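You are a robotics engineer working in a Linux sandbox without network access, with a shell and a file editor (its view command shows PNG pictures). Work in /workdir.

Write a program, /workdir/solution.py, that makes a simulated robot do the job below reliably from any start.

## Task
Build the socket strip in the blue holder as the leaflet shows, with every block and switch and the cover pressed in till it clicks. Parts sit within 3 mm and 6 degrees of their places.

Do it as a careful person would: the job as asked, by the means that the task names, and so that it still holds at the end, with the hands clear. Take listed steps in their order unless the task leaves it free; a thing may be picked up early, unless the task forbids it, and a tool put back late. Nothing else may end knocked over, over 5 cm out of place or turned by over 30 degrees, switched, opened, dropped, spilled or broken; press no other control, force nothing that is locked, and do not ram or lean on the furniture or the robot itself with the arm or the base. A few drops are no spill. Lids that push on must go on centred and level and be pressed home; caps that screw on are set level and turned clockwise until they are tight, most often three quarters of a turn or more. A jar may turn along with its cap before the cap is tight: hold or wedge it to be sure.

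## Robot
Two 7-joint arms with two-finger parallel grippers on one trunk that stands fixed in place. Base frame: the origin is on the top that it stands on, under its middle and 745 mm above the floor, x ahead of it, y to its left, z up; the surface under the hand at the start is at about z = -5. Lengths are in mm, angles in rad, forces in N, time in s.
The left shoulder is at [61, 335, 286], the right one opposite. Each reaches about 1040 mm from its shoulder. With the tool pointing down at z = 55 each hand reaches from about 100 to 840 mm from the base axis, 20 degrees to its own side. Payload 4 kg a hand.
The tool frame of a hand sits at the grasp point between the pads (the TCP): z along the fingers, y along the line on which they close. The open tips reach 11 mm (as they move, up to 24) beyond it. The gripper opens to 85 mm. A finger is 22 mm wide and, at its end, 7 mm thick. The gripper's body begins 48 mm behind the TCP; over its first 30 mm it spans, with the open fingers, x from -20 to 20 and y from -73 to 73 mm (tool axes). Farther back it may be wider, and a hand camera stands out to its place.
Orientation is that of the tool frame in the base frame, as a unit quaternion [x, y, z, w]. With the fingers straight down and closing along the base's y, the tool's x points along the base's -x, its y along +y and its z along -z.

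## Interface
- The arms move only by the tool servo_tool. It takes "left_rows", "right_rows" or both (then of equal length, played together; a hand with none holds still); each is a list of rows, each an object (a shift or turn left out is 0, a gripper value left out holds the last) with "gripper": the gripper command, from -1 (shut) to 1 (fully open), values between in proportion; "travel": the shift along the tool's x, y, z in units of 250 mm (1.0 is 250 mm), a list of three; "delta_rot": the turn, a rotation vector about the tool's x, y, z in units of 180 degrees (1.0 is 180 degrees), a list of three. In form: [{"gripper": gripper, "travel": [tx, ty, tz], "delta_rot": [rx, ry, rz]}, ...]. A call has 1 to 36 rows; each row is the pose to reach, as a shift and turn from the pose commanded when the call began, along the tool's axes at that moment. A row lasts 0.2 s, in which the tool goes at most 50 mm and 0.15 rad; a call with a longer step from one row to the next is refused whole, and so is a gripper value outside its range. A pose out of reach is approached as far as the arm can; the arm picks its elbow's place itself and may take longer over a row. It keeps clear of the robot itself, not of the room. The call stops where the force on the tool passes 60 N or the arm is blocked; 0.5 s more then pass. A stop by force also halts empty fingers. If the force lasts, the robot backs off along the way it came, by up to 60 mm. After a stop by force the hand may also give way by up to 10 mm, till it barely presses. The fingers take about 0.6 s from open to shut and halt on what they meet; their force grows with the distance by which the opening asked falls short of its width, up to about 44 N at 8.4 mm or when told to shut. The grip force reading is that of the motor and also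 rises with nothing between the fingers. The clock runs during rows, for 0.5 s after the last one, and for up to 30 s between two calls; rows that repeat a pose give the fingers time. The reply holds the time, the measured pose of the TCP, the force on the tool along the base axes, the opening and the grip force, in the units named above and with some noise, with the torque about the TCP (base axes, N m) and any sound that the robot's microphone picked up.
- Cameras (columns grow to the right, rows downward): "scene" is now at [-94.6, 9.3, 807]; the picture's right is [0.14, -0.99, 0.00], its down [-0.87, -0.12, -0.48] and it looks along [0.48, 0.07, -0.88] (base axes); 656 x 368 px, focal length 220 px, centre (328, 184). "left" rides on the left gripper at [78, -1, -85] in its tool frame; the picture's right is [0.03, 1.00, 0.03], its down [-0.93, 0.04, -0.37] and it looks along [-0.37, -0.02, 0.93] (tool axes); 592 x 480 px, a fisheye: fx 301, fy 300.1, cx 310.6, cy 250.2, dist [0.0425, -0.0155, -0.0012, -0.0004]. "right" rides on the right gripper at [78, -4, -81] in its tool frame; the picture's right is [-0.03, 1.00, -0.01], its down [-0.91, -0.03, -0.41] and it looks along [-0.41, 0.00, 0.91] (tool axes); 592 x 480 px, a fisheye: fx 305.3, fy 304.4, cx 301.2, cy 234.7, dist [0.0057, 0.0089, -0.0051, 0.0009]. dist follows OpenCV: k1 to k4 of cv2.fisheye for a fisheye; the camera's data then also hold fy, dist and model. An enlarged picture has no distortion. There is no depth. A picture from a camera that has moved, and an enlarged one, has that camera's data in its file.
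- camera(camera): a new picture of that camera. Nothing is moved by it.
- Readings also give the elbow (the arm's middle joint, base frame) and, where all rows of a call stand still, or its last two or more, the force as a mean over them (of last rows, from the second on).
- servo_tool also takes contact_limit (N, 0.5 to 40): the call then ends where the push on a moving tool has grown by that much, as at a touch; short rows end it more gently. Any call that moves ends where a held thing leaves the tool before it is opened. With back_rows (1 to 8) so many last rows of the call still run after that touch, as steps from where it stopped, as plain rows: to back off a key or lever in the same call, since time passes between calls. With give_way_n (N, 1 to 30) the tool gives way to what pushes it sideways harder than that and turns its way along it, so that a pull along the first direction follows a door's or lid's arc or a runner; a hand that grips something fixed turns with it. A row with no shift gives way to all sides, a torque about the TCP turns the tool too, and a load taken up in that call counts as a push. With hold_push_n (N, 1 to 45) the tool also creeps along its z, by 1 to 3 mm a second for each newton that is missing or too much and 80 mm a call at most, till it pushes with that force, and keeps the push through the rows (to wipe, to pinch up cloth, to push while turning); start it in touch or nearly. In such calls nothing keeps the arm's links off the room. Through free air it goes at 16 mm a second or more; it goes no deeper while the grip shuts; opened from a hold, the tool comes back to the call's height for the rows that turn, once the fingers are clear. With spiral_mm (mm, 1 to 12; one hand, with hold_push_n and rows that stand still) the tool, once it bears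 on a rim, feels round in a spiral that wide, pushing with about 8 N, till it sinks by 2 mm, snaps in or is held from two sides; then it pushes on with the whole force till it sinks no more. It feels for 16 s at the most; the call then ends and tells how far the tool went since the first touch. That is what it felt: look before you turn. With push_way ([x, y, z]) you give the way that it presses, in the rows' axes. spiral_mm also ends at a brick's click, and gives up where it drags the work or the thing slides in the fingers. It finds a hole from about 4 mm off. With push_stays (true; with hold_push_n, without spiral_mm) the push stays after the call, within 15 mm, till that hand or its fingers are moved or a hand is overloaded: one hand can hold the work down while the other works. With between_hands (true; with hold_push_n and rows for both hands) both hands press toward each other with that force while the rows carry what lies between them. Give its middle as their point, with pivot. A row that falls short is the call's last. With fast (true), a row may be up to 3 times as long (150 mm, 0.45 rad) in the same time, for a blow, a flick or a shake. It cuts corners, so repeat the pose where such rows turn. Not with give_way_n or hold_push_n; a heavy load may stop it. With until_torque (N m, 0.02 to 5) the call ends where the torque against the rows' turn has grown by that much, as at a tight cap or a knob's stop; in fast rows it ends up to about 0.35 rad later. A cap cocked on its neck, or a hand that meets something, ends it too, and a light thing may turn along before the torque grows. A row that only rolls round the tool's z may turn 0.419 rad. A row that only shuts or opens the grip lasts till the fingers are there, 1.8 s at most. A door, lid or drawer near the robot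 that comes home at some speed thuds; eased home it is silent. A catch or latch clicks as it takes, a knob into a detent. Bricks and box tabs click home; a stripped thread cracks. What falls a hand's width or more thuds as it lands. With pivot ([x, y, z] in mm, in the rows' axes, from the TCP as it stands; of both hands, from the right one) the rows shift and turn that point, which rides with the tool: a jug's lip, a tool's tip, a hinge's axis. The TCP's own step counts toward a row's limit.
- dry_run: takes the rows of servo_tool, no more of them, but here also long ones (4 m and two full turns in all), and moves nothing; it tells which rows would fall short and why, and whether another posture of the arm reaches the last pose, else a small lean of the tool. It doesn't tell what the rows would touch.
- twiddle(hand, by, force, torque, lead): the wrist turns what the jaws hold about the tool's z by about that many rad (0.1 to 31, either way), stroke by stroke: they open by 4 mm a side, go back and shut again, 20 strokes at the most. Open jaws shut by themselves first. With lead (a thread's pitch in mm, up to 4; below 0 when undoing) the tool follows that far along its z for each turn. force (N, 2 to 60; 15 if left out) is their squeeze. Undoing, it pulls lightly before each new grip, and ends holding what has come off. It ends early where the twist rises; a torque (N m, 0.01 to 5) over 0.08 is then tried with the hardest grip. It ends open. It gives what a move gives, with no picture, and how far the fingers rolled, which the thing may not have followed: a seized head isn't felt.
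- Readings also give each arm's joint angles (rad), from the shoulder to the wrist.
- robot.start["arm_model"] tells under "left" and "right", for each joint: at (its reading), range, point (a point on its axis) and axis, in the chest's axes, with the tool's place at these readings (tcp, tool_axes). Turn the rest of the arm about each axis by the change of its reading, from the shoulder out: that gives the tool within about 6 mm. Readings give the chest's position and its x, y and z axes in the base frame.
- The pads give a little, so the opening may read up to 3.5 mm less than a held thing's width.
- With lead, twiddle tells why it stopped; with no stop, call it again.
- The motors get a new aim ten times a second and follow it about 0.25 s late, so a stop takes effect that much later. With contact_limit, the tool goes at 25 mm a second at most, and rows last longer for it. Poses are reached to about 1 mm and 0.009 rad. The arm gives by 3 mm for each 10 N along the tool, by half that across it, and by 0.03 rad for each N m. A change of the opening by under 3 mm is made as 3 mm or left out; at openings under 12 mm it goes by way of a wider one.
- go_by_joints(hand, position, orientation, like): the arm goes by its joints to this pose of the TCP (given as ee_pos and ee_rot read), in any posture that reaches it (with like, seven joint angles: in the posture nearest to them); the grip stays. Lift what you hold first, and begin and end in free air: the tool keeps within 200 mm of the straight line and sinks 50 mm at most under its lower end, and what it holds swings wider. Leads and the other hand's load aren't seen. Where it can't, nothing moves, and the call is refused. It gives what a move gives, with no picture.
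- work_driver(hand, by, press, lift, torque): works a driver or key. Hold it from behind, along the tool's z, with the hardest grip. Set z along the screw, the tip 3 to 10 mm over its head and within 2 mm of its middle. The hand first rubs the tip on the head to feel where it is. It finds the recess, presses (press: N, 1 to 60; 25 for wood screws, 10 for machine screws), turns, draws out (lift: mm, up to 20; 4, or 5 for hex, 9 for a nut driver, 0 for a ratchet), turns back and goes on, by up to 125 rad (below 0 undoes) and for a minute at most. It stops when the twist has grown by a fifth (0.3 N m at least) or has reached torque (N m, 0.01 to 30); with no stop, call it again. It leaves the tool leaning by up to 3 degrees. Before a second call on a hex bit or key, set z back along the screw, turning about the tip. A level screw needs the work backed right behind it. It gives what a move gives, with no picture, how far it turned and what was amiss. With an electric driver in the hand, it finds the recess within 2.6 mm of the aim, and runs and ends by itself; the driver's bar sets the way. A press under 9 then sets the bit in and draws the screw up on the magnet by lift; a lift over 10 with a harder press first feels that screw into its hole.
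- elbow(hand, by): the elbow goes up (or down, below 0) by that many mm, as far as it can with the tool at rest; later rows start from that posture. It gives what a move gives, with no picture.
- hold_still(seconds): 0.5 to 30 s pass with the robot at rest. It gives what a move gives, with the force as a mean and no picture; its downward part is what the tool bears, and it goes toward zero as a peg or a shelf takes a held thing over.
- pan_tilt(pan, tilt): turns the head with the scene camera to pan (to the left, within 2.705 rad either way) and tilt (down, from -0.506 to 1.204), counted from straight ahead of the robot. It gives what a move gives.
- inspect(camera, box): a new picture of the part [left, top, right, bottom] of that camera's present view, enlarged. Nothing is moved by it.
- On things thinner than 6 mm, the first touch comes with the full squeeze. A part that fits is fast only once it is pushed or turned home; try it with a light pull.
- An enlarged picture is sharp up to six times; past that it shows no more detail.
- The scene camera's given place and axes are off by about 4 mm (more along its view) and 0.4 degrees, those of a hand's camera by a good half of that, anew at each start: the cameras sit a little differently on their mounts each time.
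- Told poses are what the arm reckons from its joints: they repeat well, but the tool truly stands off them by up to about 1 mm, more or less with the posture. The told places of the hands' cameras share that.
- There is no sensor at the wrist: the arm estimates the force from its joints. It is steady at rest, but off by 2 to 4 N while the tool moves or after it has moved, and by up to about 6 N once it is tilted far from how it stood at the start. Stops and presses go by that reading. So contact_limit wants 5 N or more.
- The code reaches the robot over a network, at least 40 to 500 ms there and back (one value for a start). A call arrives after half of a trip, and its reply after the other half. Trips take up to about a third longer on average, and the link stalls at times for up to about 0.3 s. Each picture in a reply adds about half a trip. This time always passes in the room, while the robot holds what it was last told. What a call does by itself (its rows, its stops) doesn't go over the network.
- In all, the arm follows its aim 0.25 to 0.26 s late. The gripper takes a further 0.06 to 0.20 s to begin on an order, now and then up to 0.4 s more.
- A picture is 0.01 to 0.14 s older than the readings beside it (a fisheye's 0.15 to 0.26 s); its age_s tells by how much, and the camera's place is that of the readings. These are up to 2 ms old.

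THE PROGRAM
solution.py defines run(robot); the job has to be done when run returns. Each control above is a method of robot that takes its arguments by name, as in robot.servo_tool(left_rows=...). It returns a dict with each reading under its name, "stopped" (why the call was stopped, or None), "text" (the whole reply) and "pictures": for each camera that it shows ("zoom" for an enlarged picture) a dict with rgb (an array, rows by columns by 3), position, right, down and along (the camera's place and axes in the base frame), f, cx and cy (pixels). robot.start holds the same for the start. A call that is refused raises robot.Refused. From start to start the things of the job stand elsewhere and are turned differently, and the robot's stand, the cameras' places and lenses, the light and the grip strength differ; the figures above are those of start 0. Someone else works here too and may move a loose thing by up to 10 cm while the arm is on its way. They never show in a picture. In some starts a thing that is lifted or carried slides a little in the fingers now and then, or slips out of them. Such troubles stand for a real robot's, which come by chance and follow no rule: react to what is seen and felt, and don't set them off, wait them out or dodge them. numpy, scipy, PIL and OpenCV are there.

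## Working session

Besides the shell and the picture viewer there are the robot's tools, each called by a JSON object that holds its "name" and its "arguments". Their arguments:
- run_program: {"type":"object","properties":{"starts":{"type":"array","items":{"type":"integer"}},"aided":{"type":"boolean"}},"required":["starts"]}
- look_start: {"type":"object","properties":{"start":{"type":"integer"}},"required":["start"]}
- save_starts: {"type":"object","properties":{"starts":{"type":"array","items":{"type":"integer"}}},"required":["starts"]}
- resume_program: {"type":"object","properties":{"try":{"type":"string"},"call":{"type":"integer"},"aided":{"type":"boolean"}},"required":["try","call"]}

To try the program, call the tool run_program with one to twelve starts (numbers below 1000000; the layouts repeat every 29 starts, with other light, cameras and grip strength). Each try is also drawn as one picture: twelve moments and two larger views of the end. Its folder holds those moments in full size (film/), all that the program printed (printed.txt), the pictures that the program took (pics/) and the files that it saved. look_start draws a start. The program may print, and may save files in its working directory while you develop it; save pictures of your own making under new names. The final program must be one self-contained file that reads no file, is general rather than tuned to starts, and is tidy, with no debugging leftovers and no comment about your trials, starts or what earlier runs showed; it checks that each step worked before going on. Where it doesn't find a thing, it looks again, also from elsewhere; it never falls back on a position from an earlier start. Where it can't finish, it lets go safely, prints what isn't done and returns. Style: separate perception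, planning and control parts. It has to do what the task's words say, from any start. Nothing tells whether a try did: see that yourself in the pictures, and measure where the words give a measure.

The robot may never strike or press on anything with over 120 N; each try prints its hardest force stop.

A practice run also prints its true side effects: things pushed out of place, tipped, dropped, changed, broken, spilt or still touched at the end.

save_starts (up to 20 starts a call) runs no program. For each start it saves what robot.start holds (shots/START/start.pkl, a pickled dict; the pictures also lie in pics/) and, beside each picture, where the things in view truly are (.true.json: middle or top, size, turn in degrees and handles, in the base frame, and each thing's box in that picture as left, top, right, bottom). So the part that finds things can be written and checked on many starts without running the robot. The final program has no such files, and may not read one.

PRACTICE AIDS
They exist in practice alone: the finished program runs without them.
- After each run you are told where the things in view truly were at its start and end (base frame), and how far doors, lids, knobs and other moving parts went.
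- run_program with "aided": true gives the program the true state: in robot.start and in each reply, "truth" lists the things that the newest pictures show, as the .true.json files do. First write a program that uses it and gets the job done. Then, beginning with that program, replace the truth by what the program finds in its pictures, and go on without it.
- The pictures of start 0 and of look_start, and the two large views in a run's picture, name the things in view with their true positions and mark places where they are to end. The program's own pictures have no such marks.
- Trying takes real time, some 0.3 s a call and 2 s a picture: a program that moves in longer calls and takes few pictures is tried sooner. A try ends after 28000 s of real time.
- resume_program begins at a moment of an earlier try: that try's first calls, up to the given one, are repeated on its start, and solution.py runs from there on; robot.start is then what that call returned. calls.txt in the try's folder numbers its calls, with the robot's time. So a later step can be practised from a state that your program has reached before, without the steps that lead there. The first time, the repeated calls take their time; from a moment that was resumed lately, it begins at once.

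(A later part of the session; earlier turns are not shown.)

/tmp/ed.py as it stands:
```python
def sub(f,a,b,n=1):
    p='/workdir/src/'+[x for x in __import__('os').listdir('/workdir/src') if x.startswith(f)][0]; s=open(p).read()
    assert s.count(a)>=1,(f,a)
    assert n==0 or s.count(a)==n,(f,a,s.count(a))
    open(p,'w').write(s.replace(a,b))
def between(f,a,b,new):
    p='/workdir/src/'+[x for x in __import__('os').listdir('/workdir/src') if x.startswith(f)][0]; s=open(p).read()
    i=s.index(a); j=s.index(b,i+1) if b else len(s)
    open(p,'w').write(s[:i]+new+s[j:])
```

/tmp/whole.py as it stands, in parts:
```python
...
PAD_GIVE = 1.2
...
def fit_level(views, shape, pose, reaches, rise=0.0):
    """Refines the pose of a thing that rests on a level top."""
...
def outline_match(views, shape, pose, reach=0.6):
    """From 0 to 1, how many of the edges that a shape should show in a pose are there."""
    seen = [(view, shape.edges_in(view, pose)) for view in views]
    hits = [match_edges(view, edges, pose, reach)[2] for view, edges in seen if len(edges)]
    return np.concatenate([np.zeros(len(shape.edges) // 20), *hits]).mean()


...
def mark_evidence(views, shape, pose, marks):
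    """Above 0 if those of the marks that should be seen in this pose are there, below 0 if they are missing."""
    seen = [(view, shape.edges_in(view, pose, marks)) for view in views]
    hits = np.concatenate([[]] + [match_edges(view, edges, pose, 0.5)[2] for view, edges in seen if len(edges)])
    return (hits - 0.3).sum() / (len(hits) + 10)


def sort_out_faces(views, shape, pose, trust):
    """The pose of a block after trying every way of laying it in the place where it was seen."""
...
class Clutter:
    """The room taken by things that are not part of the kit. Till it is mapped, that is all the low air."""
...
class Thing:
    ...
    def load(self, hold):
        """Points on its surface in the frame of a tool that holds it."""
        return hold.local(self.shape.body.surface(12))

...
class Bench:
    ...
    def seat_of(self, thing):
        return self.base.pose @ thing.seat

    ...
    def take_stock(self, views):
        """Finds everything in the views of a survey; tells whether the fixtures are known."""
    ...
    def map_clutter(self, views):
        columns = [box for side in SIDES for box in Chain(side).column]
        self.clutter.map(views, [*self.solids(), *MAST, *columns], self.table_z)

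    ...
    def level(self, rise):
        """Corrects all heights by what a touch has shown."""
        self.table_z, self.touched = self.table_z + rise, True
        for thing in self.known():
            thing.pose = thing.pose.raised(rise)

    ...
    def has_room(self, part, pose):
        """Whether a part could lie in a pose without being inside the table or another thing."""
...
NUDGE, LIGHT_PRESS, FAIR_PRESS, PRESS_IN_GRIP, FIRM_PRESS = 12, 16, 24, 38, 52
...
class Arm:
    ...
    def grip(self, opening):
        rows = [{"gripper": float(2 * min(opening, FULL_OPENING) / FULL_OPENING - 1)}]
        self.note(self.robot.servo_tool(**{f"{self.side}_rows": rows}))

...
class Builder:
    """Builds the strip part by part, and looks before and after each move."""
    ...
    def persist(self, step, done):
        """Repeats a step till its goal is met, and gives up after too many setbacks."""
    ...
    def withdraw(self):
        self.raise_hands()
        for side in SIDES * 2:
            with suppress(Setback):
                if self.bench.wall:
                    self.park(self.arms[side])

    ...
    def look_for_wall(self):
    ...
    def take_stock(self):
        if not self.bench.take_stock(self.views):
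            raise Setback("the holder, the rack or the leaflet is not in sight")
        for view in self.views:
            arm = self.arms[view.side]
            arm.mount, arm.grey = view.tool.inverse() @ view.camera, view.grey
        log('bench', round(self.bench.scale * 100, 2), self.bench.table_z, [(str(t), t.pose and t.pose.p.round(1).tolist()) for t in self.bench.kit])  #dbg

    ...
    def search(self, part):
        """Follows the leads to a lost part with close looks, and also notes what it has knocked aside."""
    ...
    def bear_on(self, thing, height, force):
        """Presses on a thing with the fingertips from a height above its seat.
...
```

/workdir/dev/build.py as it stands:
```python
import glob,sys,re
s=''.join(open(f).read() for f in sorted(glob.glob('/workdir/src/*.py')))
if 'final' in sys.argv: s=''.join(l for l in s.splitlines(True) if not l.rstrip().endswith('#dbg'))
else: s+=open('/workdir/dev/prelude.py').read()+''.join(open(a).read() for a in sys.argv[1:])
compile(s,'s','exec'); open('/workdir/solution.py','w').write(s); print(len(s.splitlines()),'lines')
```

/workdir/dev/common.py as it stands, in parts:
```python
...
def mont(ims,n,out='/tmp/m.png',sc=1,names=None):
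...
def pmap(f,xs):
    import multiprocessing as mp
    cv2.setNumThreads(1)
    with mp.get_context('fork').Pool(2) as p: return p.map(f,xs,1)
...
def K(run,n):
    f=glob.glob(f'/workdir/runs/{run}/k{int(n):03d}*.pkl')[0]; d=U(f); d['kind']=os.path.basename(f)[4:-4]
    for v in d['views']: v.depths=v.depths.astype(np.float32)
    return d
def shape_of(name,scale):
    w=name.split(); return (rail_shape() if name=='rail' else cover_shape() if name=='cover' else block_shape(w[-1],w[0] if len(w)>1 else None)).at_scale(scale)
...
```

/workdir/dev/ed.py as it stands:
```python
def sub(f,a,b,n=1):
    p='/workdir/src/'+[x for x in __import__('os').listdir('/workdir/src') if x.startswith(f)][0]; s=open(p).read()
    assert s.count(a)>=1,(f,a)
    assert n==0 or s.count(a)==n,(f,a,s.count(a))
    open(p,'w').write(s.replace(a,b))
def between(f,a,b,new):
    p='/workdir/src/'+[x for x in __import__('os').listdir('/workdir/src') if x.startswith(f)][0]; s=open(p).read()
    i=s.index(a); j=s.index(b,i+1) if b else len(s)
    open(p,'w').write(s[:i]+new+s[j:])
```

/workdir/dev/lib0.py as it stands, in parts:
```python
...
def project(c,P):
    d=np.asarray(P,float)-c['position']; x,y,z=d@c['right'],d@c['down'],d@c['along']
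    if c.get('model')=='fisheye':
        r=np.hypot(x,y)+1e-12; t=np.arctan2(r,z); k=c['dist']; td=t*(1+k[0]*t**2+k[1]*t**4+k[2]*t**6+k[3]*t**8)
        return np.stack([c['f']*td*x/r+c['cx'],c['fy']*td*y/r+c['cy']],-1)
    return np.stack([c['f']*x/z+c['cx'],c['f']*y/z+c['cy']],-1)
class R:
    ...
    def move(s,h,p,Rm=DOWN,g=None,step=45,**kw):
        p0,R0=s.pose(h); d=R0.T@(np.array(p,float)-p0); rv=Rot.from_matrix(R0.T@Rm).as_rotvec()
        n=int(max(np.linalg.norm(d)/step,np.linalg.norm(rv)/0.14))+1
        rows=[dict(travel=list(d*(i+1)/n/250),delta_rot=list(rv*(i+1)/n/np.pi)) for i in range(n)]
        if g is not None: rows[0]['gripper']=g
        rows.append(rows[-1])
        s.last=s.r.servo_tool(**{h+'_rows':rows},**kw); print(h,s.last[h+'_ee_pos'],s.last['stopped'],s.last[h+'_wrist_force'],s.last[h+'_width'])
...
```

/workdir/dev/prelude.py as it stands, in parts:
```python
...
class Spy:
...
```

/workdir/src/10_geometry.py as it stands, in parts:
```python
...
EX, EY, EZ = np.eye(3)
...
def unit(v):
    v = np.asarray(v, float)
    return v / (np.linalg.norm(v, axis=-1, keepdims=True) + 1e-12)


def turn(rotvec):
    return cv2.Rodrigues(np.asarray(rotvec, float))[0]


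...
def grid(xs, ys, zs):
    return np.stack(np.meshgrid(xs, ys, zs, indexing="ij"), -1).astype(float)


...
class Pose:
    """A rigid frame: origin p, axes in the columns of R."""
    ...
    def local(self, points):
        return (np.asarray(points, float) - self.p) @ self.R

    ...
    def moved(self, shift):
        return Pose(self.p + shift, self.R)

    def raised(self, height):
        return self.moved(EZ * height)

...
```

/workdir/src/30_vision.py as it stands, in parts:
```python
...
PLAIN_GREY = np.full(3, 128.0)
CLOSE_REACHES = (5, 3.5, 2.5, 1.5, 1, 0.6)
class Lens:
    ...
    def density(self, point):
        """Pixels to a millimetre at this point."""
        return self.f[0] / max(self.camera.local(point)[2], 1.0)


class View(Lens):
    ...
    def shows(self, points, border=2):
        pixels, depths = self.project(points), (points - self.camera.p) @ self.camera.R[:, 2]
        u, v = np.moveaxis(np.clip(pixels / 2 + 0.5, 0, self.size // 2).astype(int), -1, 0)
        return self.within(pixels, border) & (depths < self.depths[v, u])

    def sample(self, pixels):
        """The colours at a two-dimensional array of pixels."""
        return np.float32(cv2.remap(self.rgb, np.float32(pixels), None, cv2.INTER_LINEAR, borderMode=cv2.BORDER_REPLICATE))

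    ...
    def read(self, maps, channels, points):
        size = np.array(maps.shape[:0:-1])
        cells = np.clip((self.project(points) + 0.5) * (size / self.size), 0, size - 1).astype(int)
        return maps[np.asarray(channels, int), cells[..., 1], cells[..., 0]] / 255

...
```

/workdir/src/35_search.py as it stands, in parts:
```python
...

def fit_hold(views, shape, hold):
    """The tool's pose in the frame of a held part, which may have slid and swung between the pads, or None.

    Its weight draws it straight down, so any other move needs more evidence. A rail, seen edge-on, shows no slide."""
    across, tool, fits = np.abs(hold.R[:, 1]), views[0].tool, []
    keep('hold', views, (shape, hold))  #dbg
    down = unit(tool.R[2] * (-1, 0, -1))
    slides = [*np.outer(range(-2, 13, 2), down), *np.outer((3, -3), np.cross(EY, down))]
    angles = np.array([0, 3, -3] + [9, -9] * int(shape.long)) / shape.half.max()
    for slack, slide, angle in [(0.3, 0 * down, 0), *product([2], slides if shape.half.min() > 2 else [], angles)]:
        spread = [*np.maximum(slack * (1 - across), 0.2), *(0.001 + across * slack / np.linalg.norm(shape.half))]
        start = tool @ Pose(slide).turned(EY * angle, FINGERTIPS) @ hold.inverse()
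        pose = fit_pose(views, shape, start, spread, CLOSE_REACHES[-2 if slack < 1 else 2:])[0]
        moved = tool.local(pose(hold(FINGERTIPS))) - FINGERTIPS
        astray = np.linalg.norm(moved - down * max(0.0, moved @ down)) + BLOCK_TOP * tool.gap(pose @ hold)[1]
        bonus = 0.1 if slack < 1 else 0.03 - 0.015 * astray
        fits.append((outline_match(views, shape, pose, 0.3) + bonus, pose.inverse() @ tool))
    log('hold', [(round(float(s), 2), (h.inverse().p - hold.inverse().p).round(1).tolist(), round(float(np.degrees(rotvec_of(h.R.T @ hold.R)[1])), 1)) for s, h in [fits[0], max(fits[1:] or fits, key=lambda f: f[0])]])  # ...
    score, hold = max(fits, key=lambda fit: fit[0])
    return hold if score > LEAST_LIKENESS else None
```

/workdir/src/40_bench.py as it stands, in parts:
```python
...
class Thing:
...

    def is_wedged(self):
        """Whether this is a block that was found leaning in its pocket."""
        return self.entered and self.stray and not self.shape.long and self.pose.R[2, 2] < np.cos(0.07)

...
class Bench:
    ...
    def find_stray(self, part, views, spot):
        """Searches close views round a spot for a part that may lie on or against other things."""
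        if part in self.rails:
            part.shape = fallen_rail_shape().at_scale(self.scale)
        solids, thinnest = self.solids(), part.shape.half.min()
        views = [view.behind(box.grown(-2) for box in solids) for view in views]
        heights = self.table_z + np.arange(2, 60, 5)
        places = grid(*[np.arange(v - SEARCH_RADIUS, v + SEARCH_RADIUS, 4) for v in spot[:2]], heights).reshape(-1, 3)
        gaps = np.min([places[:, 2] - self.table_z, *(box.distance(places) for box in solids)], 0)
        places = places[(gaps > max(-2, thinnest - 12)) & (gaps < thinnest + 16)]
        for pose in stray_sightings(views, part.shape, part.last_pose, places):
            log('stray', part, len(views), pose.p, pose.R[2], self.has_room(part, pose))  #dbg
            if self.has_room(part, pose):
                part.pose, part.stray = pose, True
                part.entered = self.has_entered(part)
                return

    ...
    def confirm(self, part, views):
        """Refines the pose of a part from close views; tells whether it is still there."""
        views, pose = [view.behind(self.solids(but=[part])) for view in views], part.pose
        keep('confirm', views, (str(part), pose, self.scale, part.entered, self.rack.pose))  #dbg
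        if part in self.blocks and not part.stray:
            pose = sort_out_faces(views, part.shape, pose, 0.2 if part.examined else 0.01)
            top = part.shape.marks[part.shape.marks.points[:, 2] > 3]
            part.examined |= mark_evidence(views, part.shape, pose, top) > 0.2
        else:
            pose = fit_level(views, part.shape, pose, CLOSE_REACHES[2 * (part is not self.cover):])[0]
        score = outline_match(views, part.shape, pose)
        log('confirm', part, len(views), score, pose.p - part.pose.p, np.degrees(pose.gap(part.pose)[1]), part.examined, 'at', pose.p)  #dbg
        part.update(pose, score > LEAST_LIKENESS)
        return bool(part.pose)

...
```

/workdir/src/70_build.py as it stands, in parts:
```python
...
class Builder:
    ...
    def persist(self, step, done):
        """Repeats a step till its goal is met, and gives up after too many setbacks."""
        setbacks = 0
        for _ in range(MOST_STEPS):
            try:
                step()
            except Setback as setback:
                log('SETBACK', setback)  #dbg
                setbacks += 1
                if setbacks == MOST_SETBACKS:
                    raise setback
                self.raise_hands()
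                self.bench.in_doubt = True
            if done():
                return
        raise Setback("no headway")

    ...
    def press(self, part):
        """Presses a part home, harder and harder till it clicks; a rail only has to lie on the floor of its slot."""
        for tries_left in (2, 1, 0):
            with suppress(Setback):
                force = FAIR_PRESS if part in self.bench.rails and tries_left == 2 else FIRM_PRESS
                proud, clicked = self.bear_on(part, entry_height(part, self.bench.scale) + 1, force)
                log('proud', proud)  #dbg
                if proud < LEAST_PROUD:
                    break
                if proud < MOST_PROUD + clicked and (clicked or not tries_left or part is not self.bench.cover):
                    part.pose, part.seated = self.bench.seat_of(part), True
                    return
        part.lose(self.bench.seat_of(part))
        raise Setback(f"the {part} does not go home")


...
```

```bash
cd /workdir && nproc && cat > dev/lampset.py <<'E'
exec(open('/workdir/dev/common.py').read())
import re
def log(*a): pass
jobs=[]
for f in sorted(glob.glob('/workdir/runs/0[3-7]*_start*/log.txt')):
    run=f.split('/')[-2]; L_=open(f).read().splitlines(); k=None; n=0
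    for l in L_:
        m=re.search(r'keep k(\d+)confirm',l)
        if m: k=int(m[1])
        if 'confirm lamp' in l and k: jobs.append((run,k,n)); n+=1
def one(job):
    run,k,n=job
    try: d=K(run,k)
    except Exception: return None
    name,pose,scale=d['extra'][:3]
    if name!='lamp': return None
    shape=shape_of(name,scale); views=d['views']
    for v in views:
        if not hasattr(v,'grey'): v.grey=PLAIN_GREY
    if min(np.abs(pose.R[2]).max(),1)<0.999: return None
    fit=fit_level(views,shape,pose,CLOSE_REACHES)[0]
    if outline_match(views,shape,fit)<0.5: return None
    out=[]
    for i,v in enumerate(views):
        if i<len(views)-1: continue
        for end in (fit,fit@Pose(R=turn(EX*np.pi))):
            c=unit(end.local(v.camera.p)-EZ*shape.half[2])[2]
            if c>0.1 and v.shows(end(EZ*shape.half[2])[None])[0]:
                g=grid(np.linspace(-8,8,96),np.linspace(-8,8,96),[17])[:,:,0]*scale
                out.append(dict(run=run,k=k,n=n,cos=c,end=(end.p,end.R),scale=scale,ev=mark_evidence([v],shape,end,shape.marks),dens=v.density(end.p),im=v.sample(v.project(end(g))).astype(np.uint8),up=end.R[2,2]))
    return out
R=[o for r in pmap(one,jobs) if r for o in r]
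pickle.dump(R,open('/workdir/data/lamps.pkl','wb')); print(len(jobs),len(R))
E
time python dev/lampset.py && python - <<'E'
exec(open('/workdir/dev/common.py').read())
R=pickle.load(open('/workdir/data/lamps.pkl','rb'))
A=sorted([r for r in R if abs(r['up'])<.5 and r['cos']>0.35],key=lambda r:r['ev'])
print(len(A))
mont([r['im'] for r in A][:216],18,names=[f"{r['ev']:.2f} {r['cos']:.1f}" for r in A])
E
```

```text
2
372 344
222
real	0m15.265s
user	0m12.635s
sys	0m1.777s
```

View /tmp/m.png

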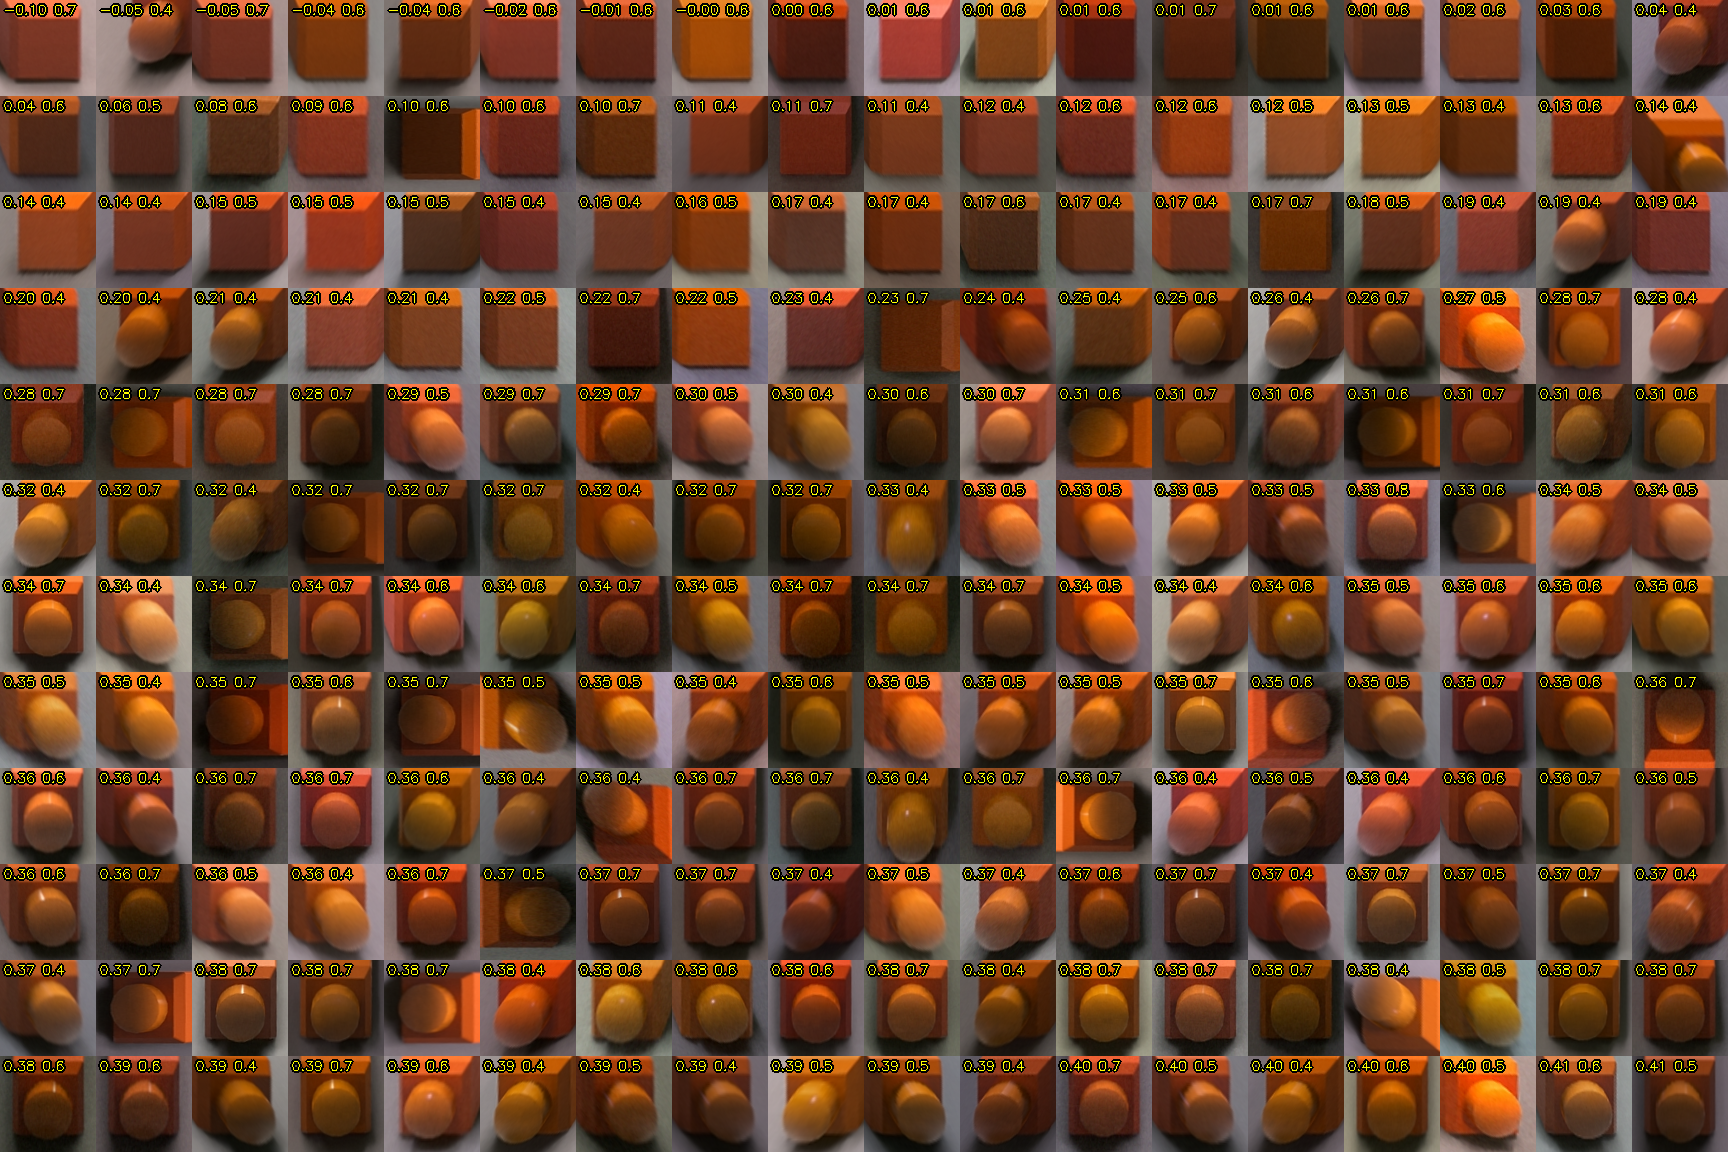

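```bash
cd /workdir && python - <<'E'
exec(open('/workdir/dev/common.py').read())
R=pickle.load(open('/workdir/data/lamps.pkl','rb'))
def feat(r,w=4.0,n=6):
    a=int(round(48-w*6)); p=np.log(np.float32(r['im'][a:96-a,a:96-a])+10)
    c=cv2.resize(p,(n,n),interpolation=cv2.INTER_AREA).reshape(-1,3)
    G=np.c_[np.ones(n*n),np.indices((n,n)).reshape(2,-1).T]
    res=c-G@np.linalg.lstsq(G,c,rcond=None)[0]
    return np.sqrt((res**2).mean(0))[1]
for r in R: r['f']=feat(r)
A=sorted(R,key=lambda r:r['f'])
print(len(A)); print([round(r['f']*100,1) for r in A])
B=A[40:40+180]
mont([r['im'] for r in B],18,names=[f"{r['f']*100:.1f} {r['cos']:.2f}" for r in B])
E
```

```text
344
[np.float64(0.4), np.float64(0.5), np.float64(0.5), np.float64(0.5), np.float64(0.5), np.float64(0.5), np.float64(0.5), np.float64(0.6), np.float64(0.6), np.float64(0.6), np.float64(0.6), np.float64(0.6), np.float64(0.6), np.float64(0.6), np.float64(0.6), np.float64(0.7), np.float64(0.7), np.float64(0.7), np.float64(0.7), np.float64(0.7), np.float64(0.7), np.float64(0.7), np.float64(0.7), np.float64(0.7), np.float64(0.7), np.float64(0.7), np.float64(0.7), np.float64(0.7), np.float64(0.7), np.float64(0.7), np.float64(0.8), np.float64(0.8), np.float64(0.8), np.float64(0.8), np.float64(0.8), np.float64(0.9), np.float64(0.9), np.float64(0.9), np.float64(0.9), np.float64(0.9), np.float64(1.0), np.float64(1.0), np.float64(1.0), np.float64(1.0), np.float64(1.0), np.float64(1.0), np.float64(1.0), np.float64(1.0), np.float64(1.0), np.float64(1.0), np.float64(1.1), np.float64(1.1), np.float64(1.1), np.float64(1.1), np.float64(1.1), np.float64(1.1), np.float64(1.1), np.float64(1.1), np.float64(1.1), np.float64(1.1), np.float64(1.2), np.float64(1.2), np.float64(1.2), np.float64(1.2), np.float64(1.2), np.float64(1.2),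 np.float64(1.2), np.float64(1.3), np.float64(1.3), np.float64(1.3), np.float64(1.3), np.float64(1.4), np.float64(1.4), np.float64(1.5), np.float64(1.6), np.float64(1.7), np.float64(1.9), np.float64(8.9), np.float64(9.1), np.float64(9.2), np.float64(9.4), np.float64(9.4), np.float64(9.8), np.float64(9.8), np.float64(9.9), np.float64(10.0), np.float64(10.2), np.float64(10.3), np.float64(10.3), np.float64(10.3), np.float64(10.3), np.float64(10.5), np.float64(10.5), np.float64(10.5), np.float64(10.6), np.float64(10.6), np.float64(10.6), np.float64(10.6), np.float64(10.6), np.float64(10.7), np.float64(10.7), np.float64(10.9), np.float64(10.9), np.float64(10.9), np.float64(11.0), np.float64(11.0), np.float64(11.2), np.float64(11.3), np.float64(11.3), np.float64(11.4), np.float64(11.4), np.float64(11.5), np.float64(11.6), np.float64(11.9), np.float64(12.0), np.float64(12.2), np.float64(12.2), np.float64(12.2), np.float64(12.3), np.float64(12.3), np.float64(12.4), np.float64(12.5), np.float64(12.5), np.float64(12.6), np.float64(12.6), np.float64(12.8), np.float64(12.9), np.float64(12.9), np.float64(13.1), np.float64(13.1), np.float64(13.1), np.float64(13.2), np.float64(13.3), np.float64(13.3), np.float64(13.3), np.float64(13.3), np.float64(13.4), np.float64(13.5), np.float64(13.5), np.float64(13.5), np.float64(13.6), np.float64(13.6), np.float64(13.6), np.float64(13.6), np.float64(13.6), np.float64(13.6), np.float64(13.6), np.float64(13.7), np.float64(13.8), np.float64(14.0), np.float64(14.1), np.float64(14.2), np.float64(14.2), np.float64(14.3), np.float64(14.4), np.float64(14.4), np.float64(14.4), np.float64(14.4), np.float64(14.5), np.float64(14.7), np.float64(14.8), np.float64(14.8), np.float64(14.9), np.float64(14.9), np.float64(14.9), np.float64(15.0), np.float64(15.0), np.float64(15.2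), np.float64(15.2), np.float64(15.2), np.float64(15.4), np.float64(15.4), np.float64(15.4), np.float64(15.4), np.float64(15.5), np.float64(15.5), np.float64(15.5), np.float64(15.7), np.float64(15.7), np.float64(15.7), np.float64(15.7), np.float64(15.7), np.float64(15.8), np.float64(15.8), np.float64(15.8), np.float64(15.8), np.float64(15.9), np.float64(15.9), np.float64(16.0), np.float64(16.0), np.float64(16.1), np.float64(16.1), np.float64(16.1), np.float64(16.1), np.float64(16.1), np.float64(16.2), np.float64(16.3), np.float64(16.3), np.float64(16.3), np.float64(16.3), np.float64(16.4), np.float64(16.4), np.float64(16.4), np.float64(16.5), np.float64(16.5), np.float64(16.6), np.float64(16.8), np.float64(16.8), np.float64(16.8), np.float64(16.9), np.float64(16.9), np.float64(16.9), np.float64(17.0), np.float64(17.0), np.float64(17.0), np.float64(17.0), np.float64(17.0), np.float64(17.1), np.float64(17.2), np.float64(17.2), np.float64(17.5), np.float64(17.5), np.float64(17.6), np.float64(17.6), np.float64(17.7), np.float64(17.7), np.float64(18.0), np.float64(18.1), np.float64(18.1), np.float64(18.1), np.float64(18.3), np.float64(18.4), np.float64(18.5), np.float64(18.5), np.float64(18.5), np.float64(18.6), np.float64(18.6), np.float64(18.6), np.float64(18.7), np.float64(18.7), np.float64(18.8), np.float64(18.8), np.float64(18.8), np.float64(18.8), np.float64(18.9), np.float64(18.9), np.float64(18.9), np.float64(18.9), np.float64(19.0), np.float64(19.0), np.float64(19.0), np.float64(19.0), np.float64(19.1), np.float64(19.1), np.float64(19.1), np.float64(19.2), np.float64(19.2), np.float64(19.2), np.float64(19.2), np.float64(19.3), np.float64(19.4), np.float64(19.4), np.float64(19.4), np.float64(19.6), np.float64(19.6), np.float64(19.7), np.float64(19.8), np.float64(19.8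), np.float64(19.8), np.float64(19.9), np.float64(19.9), np.float64(19.9), np.float64(19.9), np.float64(20.0), np.float64(20.0), np.float64(20.0), np.float64(20.0), np.float64(20.0), np.float64(20.1), np.float64(20.1), np.float64(20.1), np.float64(20.2), np.float64(20.2), np.float64(20.3), np.float64(20.3), np.float64(20.3), np.float64(20.4), np.float64(20.4), np.float64(20.5), np.float64(20.5), np.float64(20.5), np.float64(20.6), np.float64(20.6), np.float64(20.6), np.float64(20.7), np.float64(20.8), np.float64(20.9), np.float64(20.9), np.float64(21.0), np.float64(21.0), np.float64(21.0), np.float64(21.1), np.float64(21.1), np.float64(21.1), np.float64(21.1), np.float64(21.2), np.float64(21.3), np.float64(21.4), np.float64(21.6), np.float64(21.6), np.float64(21.7), np.float64(21.8), np.float64(21.9), np.float64(22.2), np.float64(22.2), np.float64(22.2), np.float64(22.3), np.float64(22.4), np.float64(22.4), np.float64(22.5), np.float64(22.7), np.float64(22.7), np.float64(22.7), np.float64(22.8), np.float64(22.8), np.float64(22.9), np.float64(22.9), np.float64(23.0), np.float64(23.4), np.float64(23.5), np.float64(23.5), np.float64(23.6), np.float64(23.6), np.float64(23.8), np.float64(23.9), np.float64(24.2), np.float64(24.7), np.float64(24.8), np.float64(25.1), np.float64(28.0), np.float64(30.6), np.float64(31.1), np.float64(31.3), np.float64(32.7)]
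```

View /tmp/m.png

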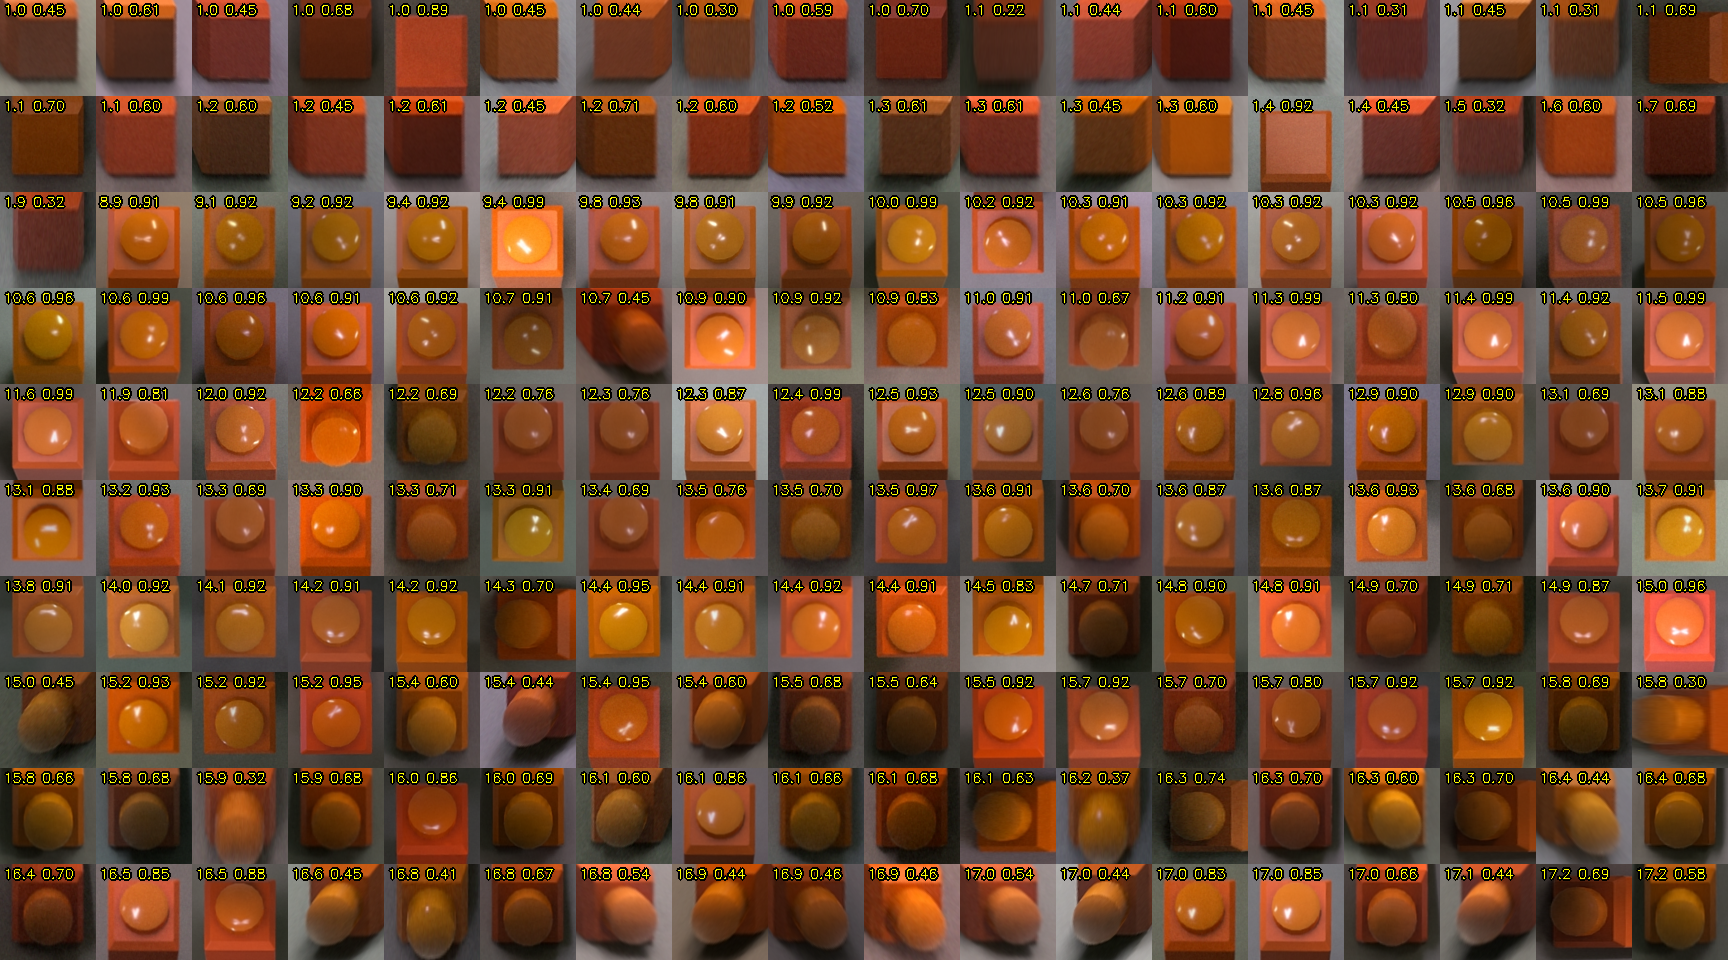

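```bash
cd /workdir && python - <<'E'
exec(open('dev/ed.py').read())
sub('35', '''def fit_hold(views, shape, hold):''', '''def unevenness(view, shape, pose):
    """How much the shade of a block's top departs from a smooth slope, or infinity if the top is not well seen."""
    patch = grid(*[np.linspace(-0.65, 0.65, 24)] * 2, [1])[:, :, 0] * shape.half
    if unit(pose.local(view.camera.p) - EZ * shape.half)[2] < 0.25 or not view.shows(pose(patch)).all():
        return np.inf
    slopes, misses = grid(range(6), range(6), [1]).reshape(-1, 3), []
    for shift in product((0, 0.7, -0.7), (0, 0.7, -0.7), [0]):
        shades = np.log(view.sample(view.project(pose(patch + shift)))[..., 1] + 10)
        cells = shades.reshape(6, 4, 6, 4).mean((1, 3)).ravel()
        misses.append(np.std(cells - slopes @ np.linalg.pinv(slopes) @ cells))
    return min(misses)


def lens_on_top(views, shape, pose):
    """A lamp's pose, turned end for end if what was taken for its top is blank."""
    blank = min((unevenness(view, shape, pose) for view in views), default=np.inf) < 0.04
    log('blank', blank, [round(float(unevenness(view, shape, pose)), 3) for view in views])  #dbg
    return pose @ Pose(R=turn(np.pi * np.eye(3)[np.abs(pose.R[2, :2]).argmax()])) if blank else pose


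def fit_hold(views, shape, hold):''')
sub('40', '''            if self.has_room(part, pose):
                part.pose, part.stray = pose, True
''', '''            if self.has_room(part, pose):
                part.pose, part.stray = part.righted(views, pose), True
''')
sub('40', '''            pose = sort_out_faces(views, part.shape, pose, 0.2 if part.examined else 0.01)
''', '''            pose = part.righted(views, sort_out_faces(views, part.shape, pose, 0.2 if part.examined else 0.01))
''')
sub('40', '''            pose = fit_level(views, part.shape, pose, CLOSE_REACHES[2 * (part is not self.cover):])[0]
''', '''            pose = part.righted(views, fit_level(views, part.shape, pose, CLOSE_REACHES[2 * (part is not self.cover):])[0])
''')
sub('40', '''    def is_wedged(self):''', '''    def righted(self, views, pose):
        """A seen pose with its ends told apart; the lamp has no marks on its sides that would have done so."""
        return lens_on_top(views, self.shape, pose) if self.kind == "lamp" else pose

    def is_wedged(self):''')
sub('70', '''                    raise setback
''', '''                    raise setback
                print(f"Trying again: {setback}.")
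''')
sub('70', '''        """Presses a part home, harder and harder till it clicks; a rail only has to lie on the floor of its slot."""
''', '''        """Presses a part home, harder and harder till it clicks; a rail only has to lie on the floor of its slot.

        A part that is down without a click may stand on its head, so it counts only once a search has found it upright."""
''')
sub('70', '''(clicked or not tries_left or part is not self.bench.cover):''', '''(clicked or part in self.bench.rails or part.stray and not tries_left):''')
sub('70', '''does not go home")''', '''does not click home")''')
E
grep -n "def grid" -A4 src/10_geometry.py; sed -n '/def persist/,/no headway/p' src/70_build.py
cat > dev/lamptest.py <<'E'
exec(open('/workdir/dev/common.py').read())
def log(*a): pass
R=pickle.load(open('/workdir/data/lamps.pkl','rb'))
def one(r):
    v=K(r['run'],r['k'])['views'][-1]; shape=shape_of('lamp',r['scale']); pose=Pose(*r['end'])
    rng=np.random.default_rng(r['k']); a=unevenness(v,shape,pose)
    b=unevenness(v,shape,pose.moved(rng.normal(0,0.4,3)))
    v.rgb=cv2.GaussianBlur(v.rgb,(0,0),0.5*v.density(pose.p))
    return a,b,unevenness(v,shape,pose.moved(rng.normal(0,0.4,3)))
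X=np.array(pmap(one,R)); ok=np.isfinite(X).all(1); print(len(X),ok.sum())
X=X[ok]*100; P=X[:,0]<4; up=np.array([r['cos']>0.75 for r in R])[ok]
for j,n in enumerate(('as fitted','shifted','shifted+blurred')):
    print(n,'plain',P.sum(),np.percentile(X[P,j],[50,90,100]),'plain facing',X[P&up,j],'lens',np.percentile(X[~P,j],[0,2,50]))
print(sorted({r['run'] for r,o in zip([r for r,o in zip(R,ok) if o],P&up) if o}))
E
python dev/lamptest.py
```

```text
32:def grid(xs, ys, zs):
33-    return np.stack(np.meshgrid(xs, ys, zs, indexing="ij"), -1).astype(float)
34-
35-
36-def sides_of(half):
    def persist(self, step, done):
        """Repeats a step till its goal is met, and gives up after too many setbacks."""
        setbacks = 0
        for _ in range(MOST_STEPS):
            try:
                step()
            except Setback as setback:
                log('SETBACK', setback)  #dbg
                setbacks += 1
                if setbacks == MOST_SETBACKS:
                    raise setback
                print(f"Trying again: {setback}.")
                self.raise_hands()
                self.bench.in_doubt = True
            if done():
                return
        raise Setback("no headway")
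344 343
as fitted plain 76 [0.84 1.2  1.91] plain facing [0.46 0.73 1.2  0.53 0.58 0.95] lens [ 7.75  8.66 13.7 ]
shifted plain 76 [0.84 1.25 1.96] plain facing [0.46 0.77 1.11 0.55 0.59 0.95] lens [ 7.9   8.55 13.66]
shifted+blurred plain 76 [0.87 2.67 3.78] plain facing [0.33 0.61 1.26 0.46 0.4  0.62] lens [ 6.33  7.36 10.79]
['049_start101', '051_start117', '051_start119', '054_start130', '056_start136', '072_start184']
```

```bash
cd /workdir && cat > dev/exp_head.py <<'E'
MOST_SETBACKS = 5
def run(robot):
    robot = Spy(robot)
    b = Builder(robot); robot.builder = b
    for arm in b.arms.values():
        with suppress(Setback): arm.move(arm.aim.raised(max(0.0, Clutter.TALL + 70 - arm.aim.p[2])))
    b.look_for_wall()
    b.persist(b.survey, lambda: b.bench.base.pose)
    b.bench.level(b.bear_on(b.bench.base, 18, LIGHT_PRESS)[0] + PAD_GIVE - 9.6 * b.bench.scale); b.take_stock()
    log('base z', b.bench.base.pose.p)
    b.persist(b.read_leaflet, lambda: b.bench.order)
    for part in b.bench.order[:5]:
        part.pose, part.seated, part.entered = b.bench.seat_of(part), True, True
    part = b.bench.order[5]; part.pose, part.entered = b.bench.seat_of(part), True
    b.bench.map_clutter(b.views)
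    try:
        b.persist(partial(b.advance, part), lambda: part.seated)
    except Setback as s:
        print(s)
    print('seated', part.seated)
    for cam in ('left', 'right', 'scene'):
        for t in robot.camera(camera=cam).get('truth') or []:
            if 'lamp' in t['name']: print(cam, t)
    b.withdraw()
E
python dev/build.py dev/exp_head.py
```

```text
2504 lines
```

{"name": "resume_program", "arguments": {"try": "072_start184", "call": 494, "aided": true}}

```text
start 184: the simulator could not run this start; take another
```

{"name": "resume_program", "arguments": {"try": "056_start136", "call": 465, "aided": true}}

```text
refused: try: one of 073_start202, 073_start198, 073_start203, 073_start200, 073_start201, 073_start192, 073_start194, 073_start199, 073_start197, 073_start193, 073_start195, 074_start184
```

```bash
cd /workdir && ls runs | tail -4; wc -l runs/074_start184/calls.txt; tail -18 runs/074_start184/calls.txt; python - <<'E'
s=open('/workdir/dev/exp_head.py').read()
s=s.replace("    for arm in b.arms.values():\n","    b.arms['left'].grip(19)\n    for arm in b.arms.values():\n",1)
open('/workdir/dev/exp_head.py','w').write(s)
E
python dev/build.py dev/exp_head.py; df -h /workdir | tail -1
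```

```text
073_start202
073_start203
074_start184
075_start184
489 runs/074_start184/calls.txt
472 790.6 s servo_tool
473 792.4 s servo_tool
474 792.5 s camera
475 792.7 s camera
476 792.9 s camera
477 801.4 s servo_tool
478 801.5 s camera
479 801.7 s camera
480 803.0 s servo_tool
481 804.1 s hold_still
482 805.4 s servo_tool
483 806.5 s hold_still
484 807.8 s servo_tool
485 808.9 s hold_still
486 810.1 s servo_tool
487 811.2 s hold_still
488 811.4 s camera
489 811.5 s camera
2505 lines
/dev/vda        252G   27G   55G  33% /
```

{"name": "resume_program", "arguments": {"try": "074_start184", "call": 477, "aided": true}}

```text
start 184: the program ran to its end; ended at 1548 s after 303 calls; force stops 0; side effects: none; picture: runs/076_start184/film.png
truly, at the start (base frame, mm): brass contact rail middle [355.0, 378.0, 4.0], turned -95.0 degrees; brass contact rail middle [386.0, 375.0, 4.0], turned -95.0 degrees; mains connector middle [486.0, 607.0, 1.0], turned 168.0 degrees; fuse carrier middle [212.0, -124.0, -3.0], turned -5.0 degrees; overload breaker middle [352.0, 126.0, -1.0], turned 135.0 degrees; pilot lamp middle [318.0, 71.0, -3.0], turned -145.0 degrees; red rocker switch middle [283.0, 19.0, -2.0], turned -87.0 degrees; outlet block middle [394.0, 194.0, 7.0], turned -38.0 degrees; yellow rocker switch middle [260.0, 165.0, -2.0], turned -5.0 degrees; outlet block middle [228.0, 12.0, 7.0], turned -88.0 degrees; green rocker switch middle [204.0, 71.0, -2.0], turned 110.0 degrees; outlet block middle [141.0, -55.0, 7.0], turned -159.0 degrees; blue rocker switch middle [254.0, -74.0, -2.0], turned -121.0 degrees; outlet block middle [364.0, 31.0, 7.0], turned 48.0 degrees; charger block middle [400.0, 107.0, 0.0], turned -136.0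 degrees; socket strip cover middle [478.0, 376.0, 6.0], turned -89.0 degrees
truly, at the end (base frame, mm): brass contact rail middle [304.0, 383.0, 8.0], turned -95.0 degrees; brass contact rail middle [263.0, 386.0, 8.0], turned 85.0 degrees; mains connector middle [297.0, 537.0, 14.0], turned -95.0 degrees; fuse carrier middle [295.0, 517.0, 14.0], turned -96.0 degrees; overload breaker middle [294.0, 499.0, 16.0], turned -95.0 degrees; pilot lamp middle [292.0, 480.0, 14.0], turned 85.0 degrees; red rocker switch middle [283.0, 19.0, -2.0], turned -87.0 degrees; outlet block middle [394.0, 194.0, 7.0], turned -38.0 degrees; yellow rocker switch middle [260.0, 165.0, -2.0], turned -5.0 degrees; outlet block middle [228.0, 12.0, 7.0], turned -88.0 degrees; green rocker switch middle [204.0, 71.0, -2.0], turned 110.0 degrees; outlet block middle [141.0, -55.0, 7.0], turned -159.0 degrees; blue rocker switch middle [254.0, -74.0, -2.0], turned -121.0 degrees; outlet block middle [364.0, 31.0, 7.0], turned 48.0 degrees; charger block middle [400.0, 107.0, 0.0], turned -136.0 degrees; socket strip cover middle [478.0, 376.0, 6.0], turned -89.0 degrees
Trying again: the lamp does not click home.
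Trying again: no way to bring the lamp to its seat.
Trying again: no way to bring the lamp to its seat.
Trying again: no way to bring the lamp to its seat.
no way to bring the lamp to its seat
seated False
left {'name': 'pilot lamp', 'centre': [292.0, 480.0, 14.0], 'size': [11.0, 11.0, 32.0], 'yaw': 85.0, 'tilt': 180, 'foot_top_z': [-2.0, 30.0]}
right {'name': 'pilot lamp', 'centre': [292.0, 480.0, 14.0], 'size': [11.0, 11.0, 32.0], 'yaw': 85.0, 'tilt': 180, 'foot_top_z': [-2.0, 30.0]}
scene {'name': 'pilot lamp', 'centre': [292.0, 480.0, 14.0], 'size': [11.0, 11.0, 32.0], 'yaw': 85.0, 'tilt': 180, 'foot_top_z': [-2.0, 30.0]}
```

```bash
cd /workdir && grep -v "push \|keep " runs/076_start184/log.txt | cut -c1-220 | head -60
```

```text
[811 612 c9] wall 1237.23 [729.21 -63.8   -5.  ] -5.0 356.75
[822 618 c14] cal right [ 1.14 -1.78 -3.83  0.    0.   -0.  ] 0.99
[856 639 c29] cal left [ 0.2  -1.71  2.07  0.    0.    0.  ] 0.97
[890 681 c43] bench 93.3 -8.64 [('base', [284.0, 384.0, 8.4]), ('rack', [370.9, 376.9, -2.9]), ('rail', [355.0, 378.3, 4.0]), ('rail', [386.8, 375.5, 4.0]), ('mains', None), ('fuse', None), ('breaker', None), ('lamp', No
[890 681 c43] press left 14.0 [10.99  0.    1.39]
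[934 718 c55] bench 93.3 -8.61 [('base', [284.0, 384.0, 8.5]), ('rack', [370.9, 376.9, -2.9]), ('rail', [355.0, 378.3, 4.1]), ('rail', [386.8, 375.5, 4.1]), ('mains', None), ('fuse', None), ('breaker', None), ('lamp', No
[934 718 c55] base z [284.01 384.01   8.46]
[951 726 c59] leaflet (0, 1, 2, 3) 1.0 0.5
[951 730 c59] -- lamp
[951 730 c59] press left 0.0 [ 0.    0.   15.99]
[962 736 c63] base 1 0.43 [-0.03 -0.45 -0.  ] -95.12 at [283.99 383.56   8.46]
[990 765 c80] proud -1.11
[990 765 c80] press left 0.0 [ 0.    0.   15.99]
[997 770 c84] base 1 0.52 [-0.41 -0.67  0.  ] -95.12 at [283.58 382.89   8.46]
[1025 802 c101] proud -1.41
[1025 802 c101] press left 7.0 [10.9   0.   17.33]
[1029 805 c105] base 1 0.54 [-0.24  0.2  -0.  ] -95.05 at [283.34 383.09   8.46]
[1053 833 c119] proud -1.77
[1053 833 c119] SETBACK the lamp does not click home
[1053 833 c119] -- lamp
[1133 902 c148] bench 93.3 -8.61 [('base', [283.3, 383.1, 8.5]), ('rack', [370.9, 376.9, -2.9]), ('rail', [263.4, 385.8, 8.1]), ('rail', [304.6, 382.2, 8.1]), ('mains', [297.6, 537.0, 14.6]), ('fuse', [295.8, 516.9, 14.6
[1156 932 c164] strays 2142 [1.13, 0.83, 0.8, 0.78, 0.77, 0.77, 0.77, 0.77]
[1156 932 c164] stray lamp 4 [292.12 480.48  14.39] [ 0.  0. -1.] True
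[1156 932 c164] blank False [inf, inf, inf, inf]
[1156 935 c164] -- lamp
[1156 941 c164] SETBACK no way to bring the lamp to its seat
[1156 941 c164] -- lamp
[1248 1005 c193] bench 93.3 -8.61 [('base', [283.3, 383.1, 8.5]), ('rack', [370.9, 376.9, -2.9]), ('rail', [263.4, 385.8, 8.1]), ('rail', [304.6, 382.2, 8.1]), ('mains', [297.6, 537.0, 14.6]), ('fuse', [295.8, 516.9, 14.
[1272 1034 c209] strays 2141 [1.2, 0.78, 0.75, 0.74, 0.74, 0.74, 0.74, 0.73]
[1272 1034 c209] stray lamp 4 [292.26 480.51  14.32] [-0.  0. -1.] True
[1272 1034 c209] blank False [inf, inf, inf, inf]
[1272 1037 c209] -- lamp
[1272 1045 c209] SETBACK no way to bring the lamp to its seat
[1272 1045 c209] -- lamp
[1370 1105 c238] bench 93.3 -8.61 [('base', [283.3, 383.1, 8.5]), ('rack', [370.9, 376.9, -2.9]), ('rail', [263.4, 385.8, 8.1]), ('rail', [304.6, 382.2, 8.1]), ('mains', [297.6, 537.0, 14.6]), ('fuse', [295.8, 516.9, 14.
[1395 1134 c254] strays 2119 [1.23, 1.23, 1.23, 0.82, 0.81, 0.8, 0.8, 0.78]
[1395 1134 c254] stray lamp 4 [292.24 479.99  14.18] [ 0.03 -0.   -1.  ] True
[1395 1134 c254] blank False [inf, inf, inf, inf]
[1395 1138 c254] -- lamp
[1395 1146 c254] SETBACK no way to bring the lamp to its seat
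[1395 1146 c254] -- lamp
[1500 1217 c283] bench 93.3 -8.61 [('base', [283.3, 383.1, 8.5]), ('rack', [370.9, 376.9, -2.9]), ('rail', [263.4, 385.8, 8.1]), ('rail', [304.6, 382.2, 8.1]), ('mains', [297.6, 537.0, 14.6]), ('fuse', [295.8, 516.9, 14.
[1525 1242 c299] strays 2108 [1.26, 0.79, 0.78, 0.77, 0.76, 0.76, 0.75, 0.73]
[1525 1242 c299] stray lamp 4 [292.15 480.17  14.64] [ 0.01  0.   -1.  ] True
[1525 1242 c299] blank False [inf, inf, inf, inf]
[1525 1245 c299] -- lamp
[1525 1252 c299] SETBACK no way to bring the lamp to its seat
```

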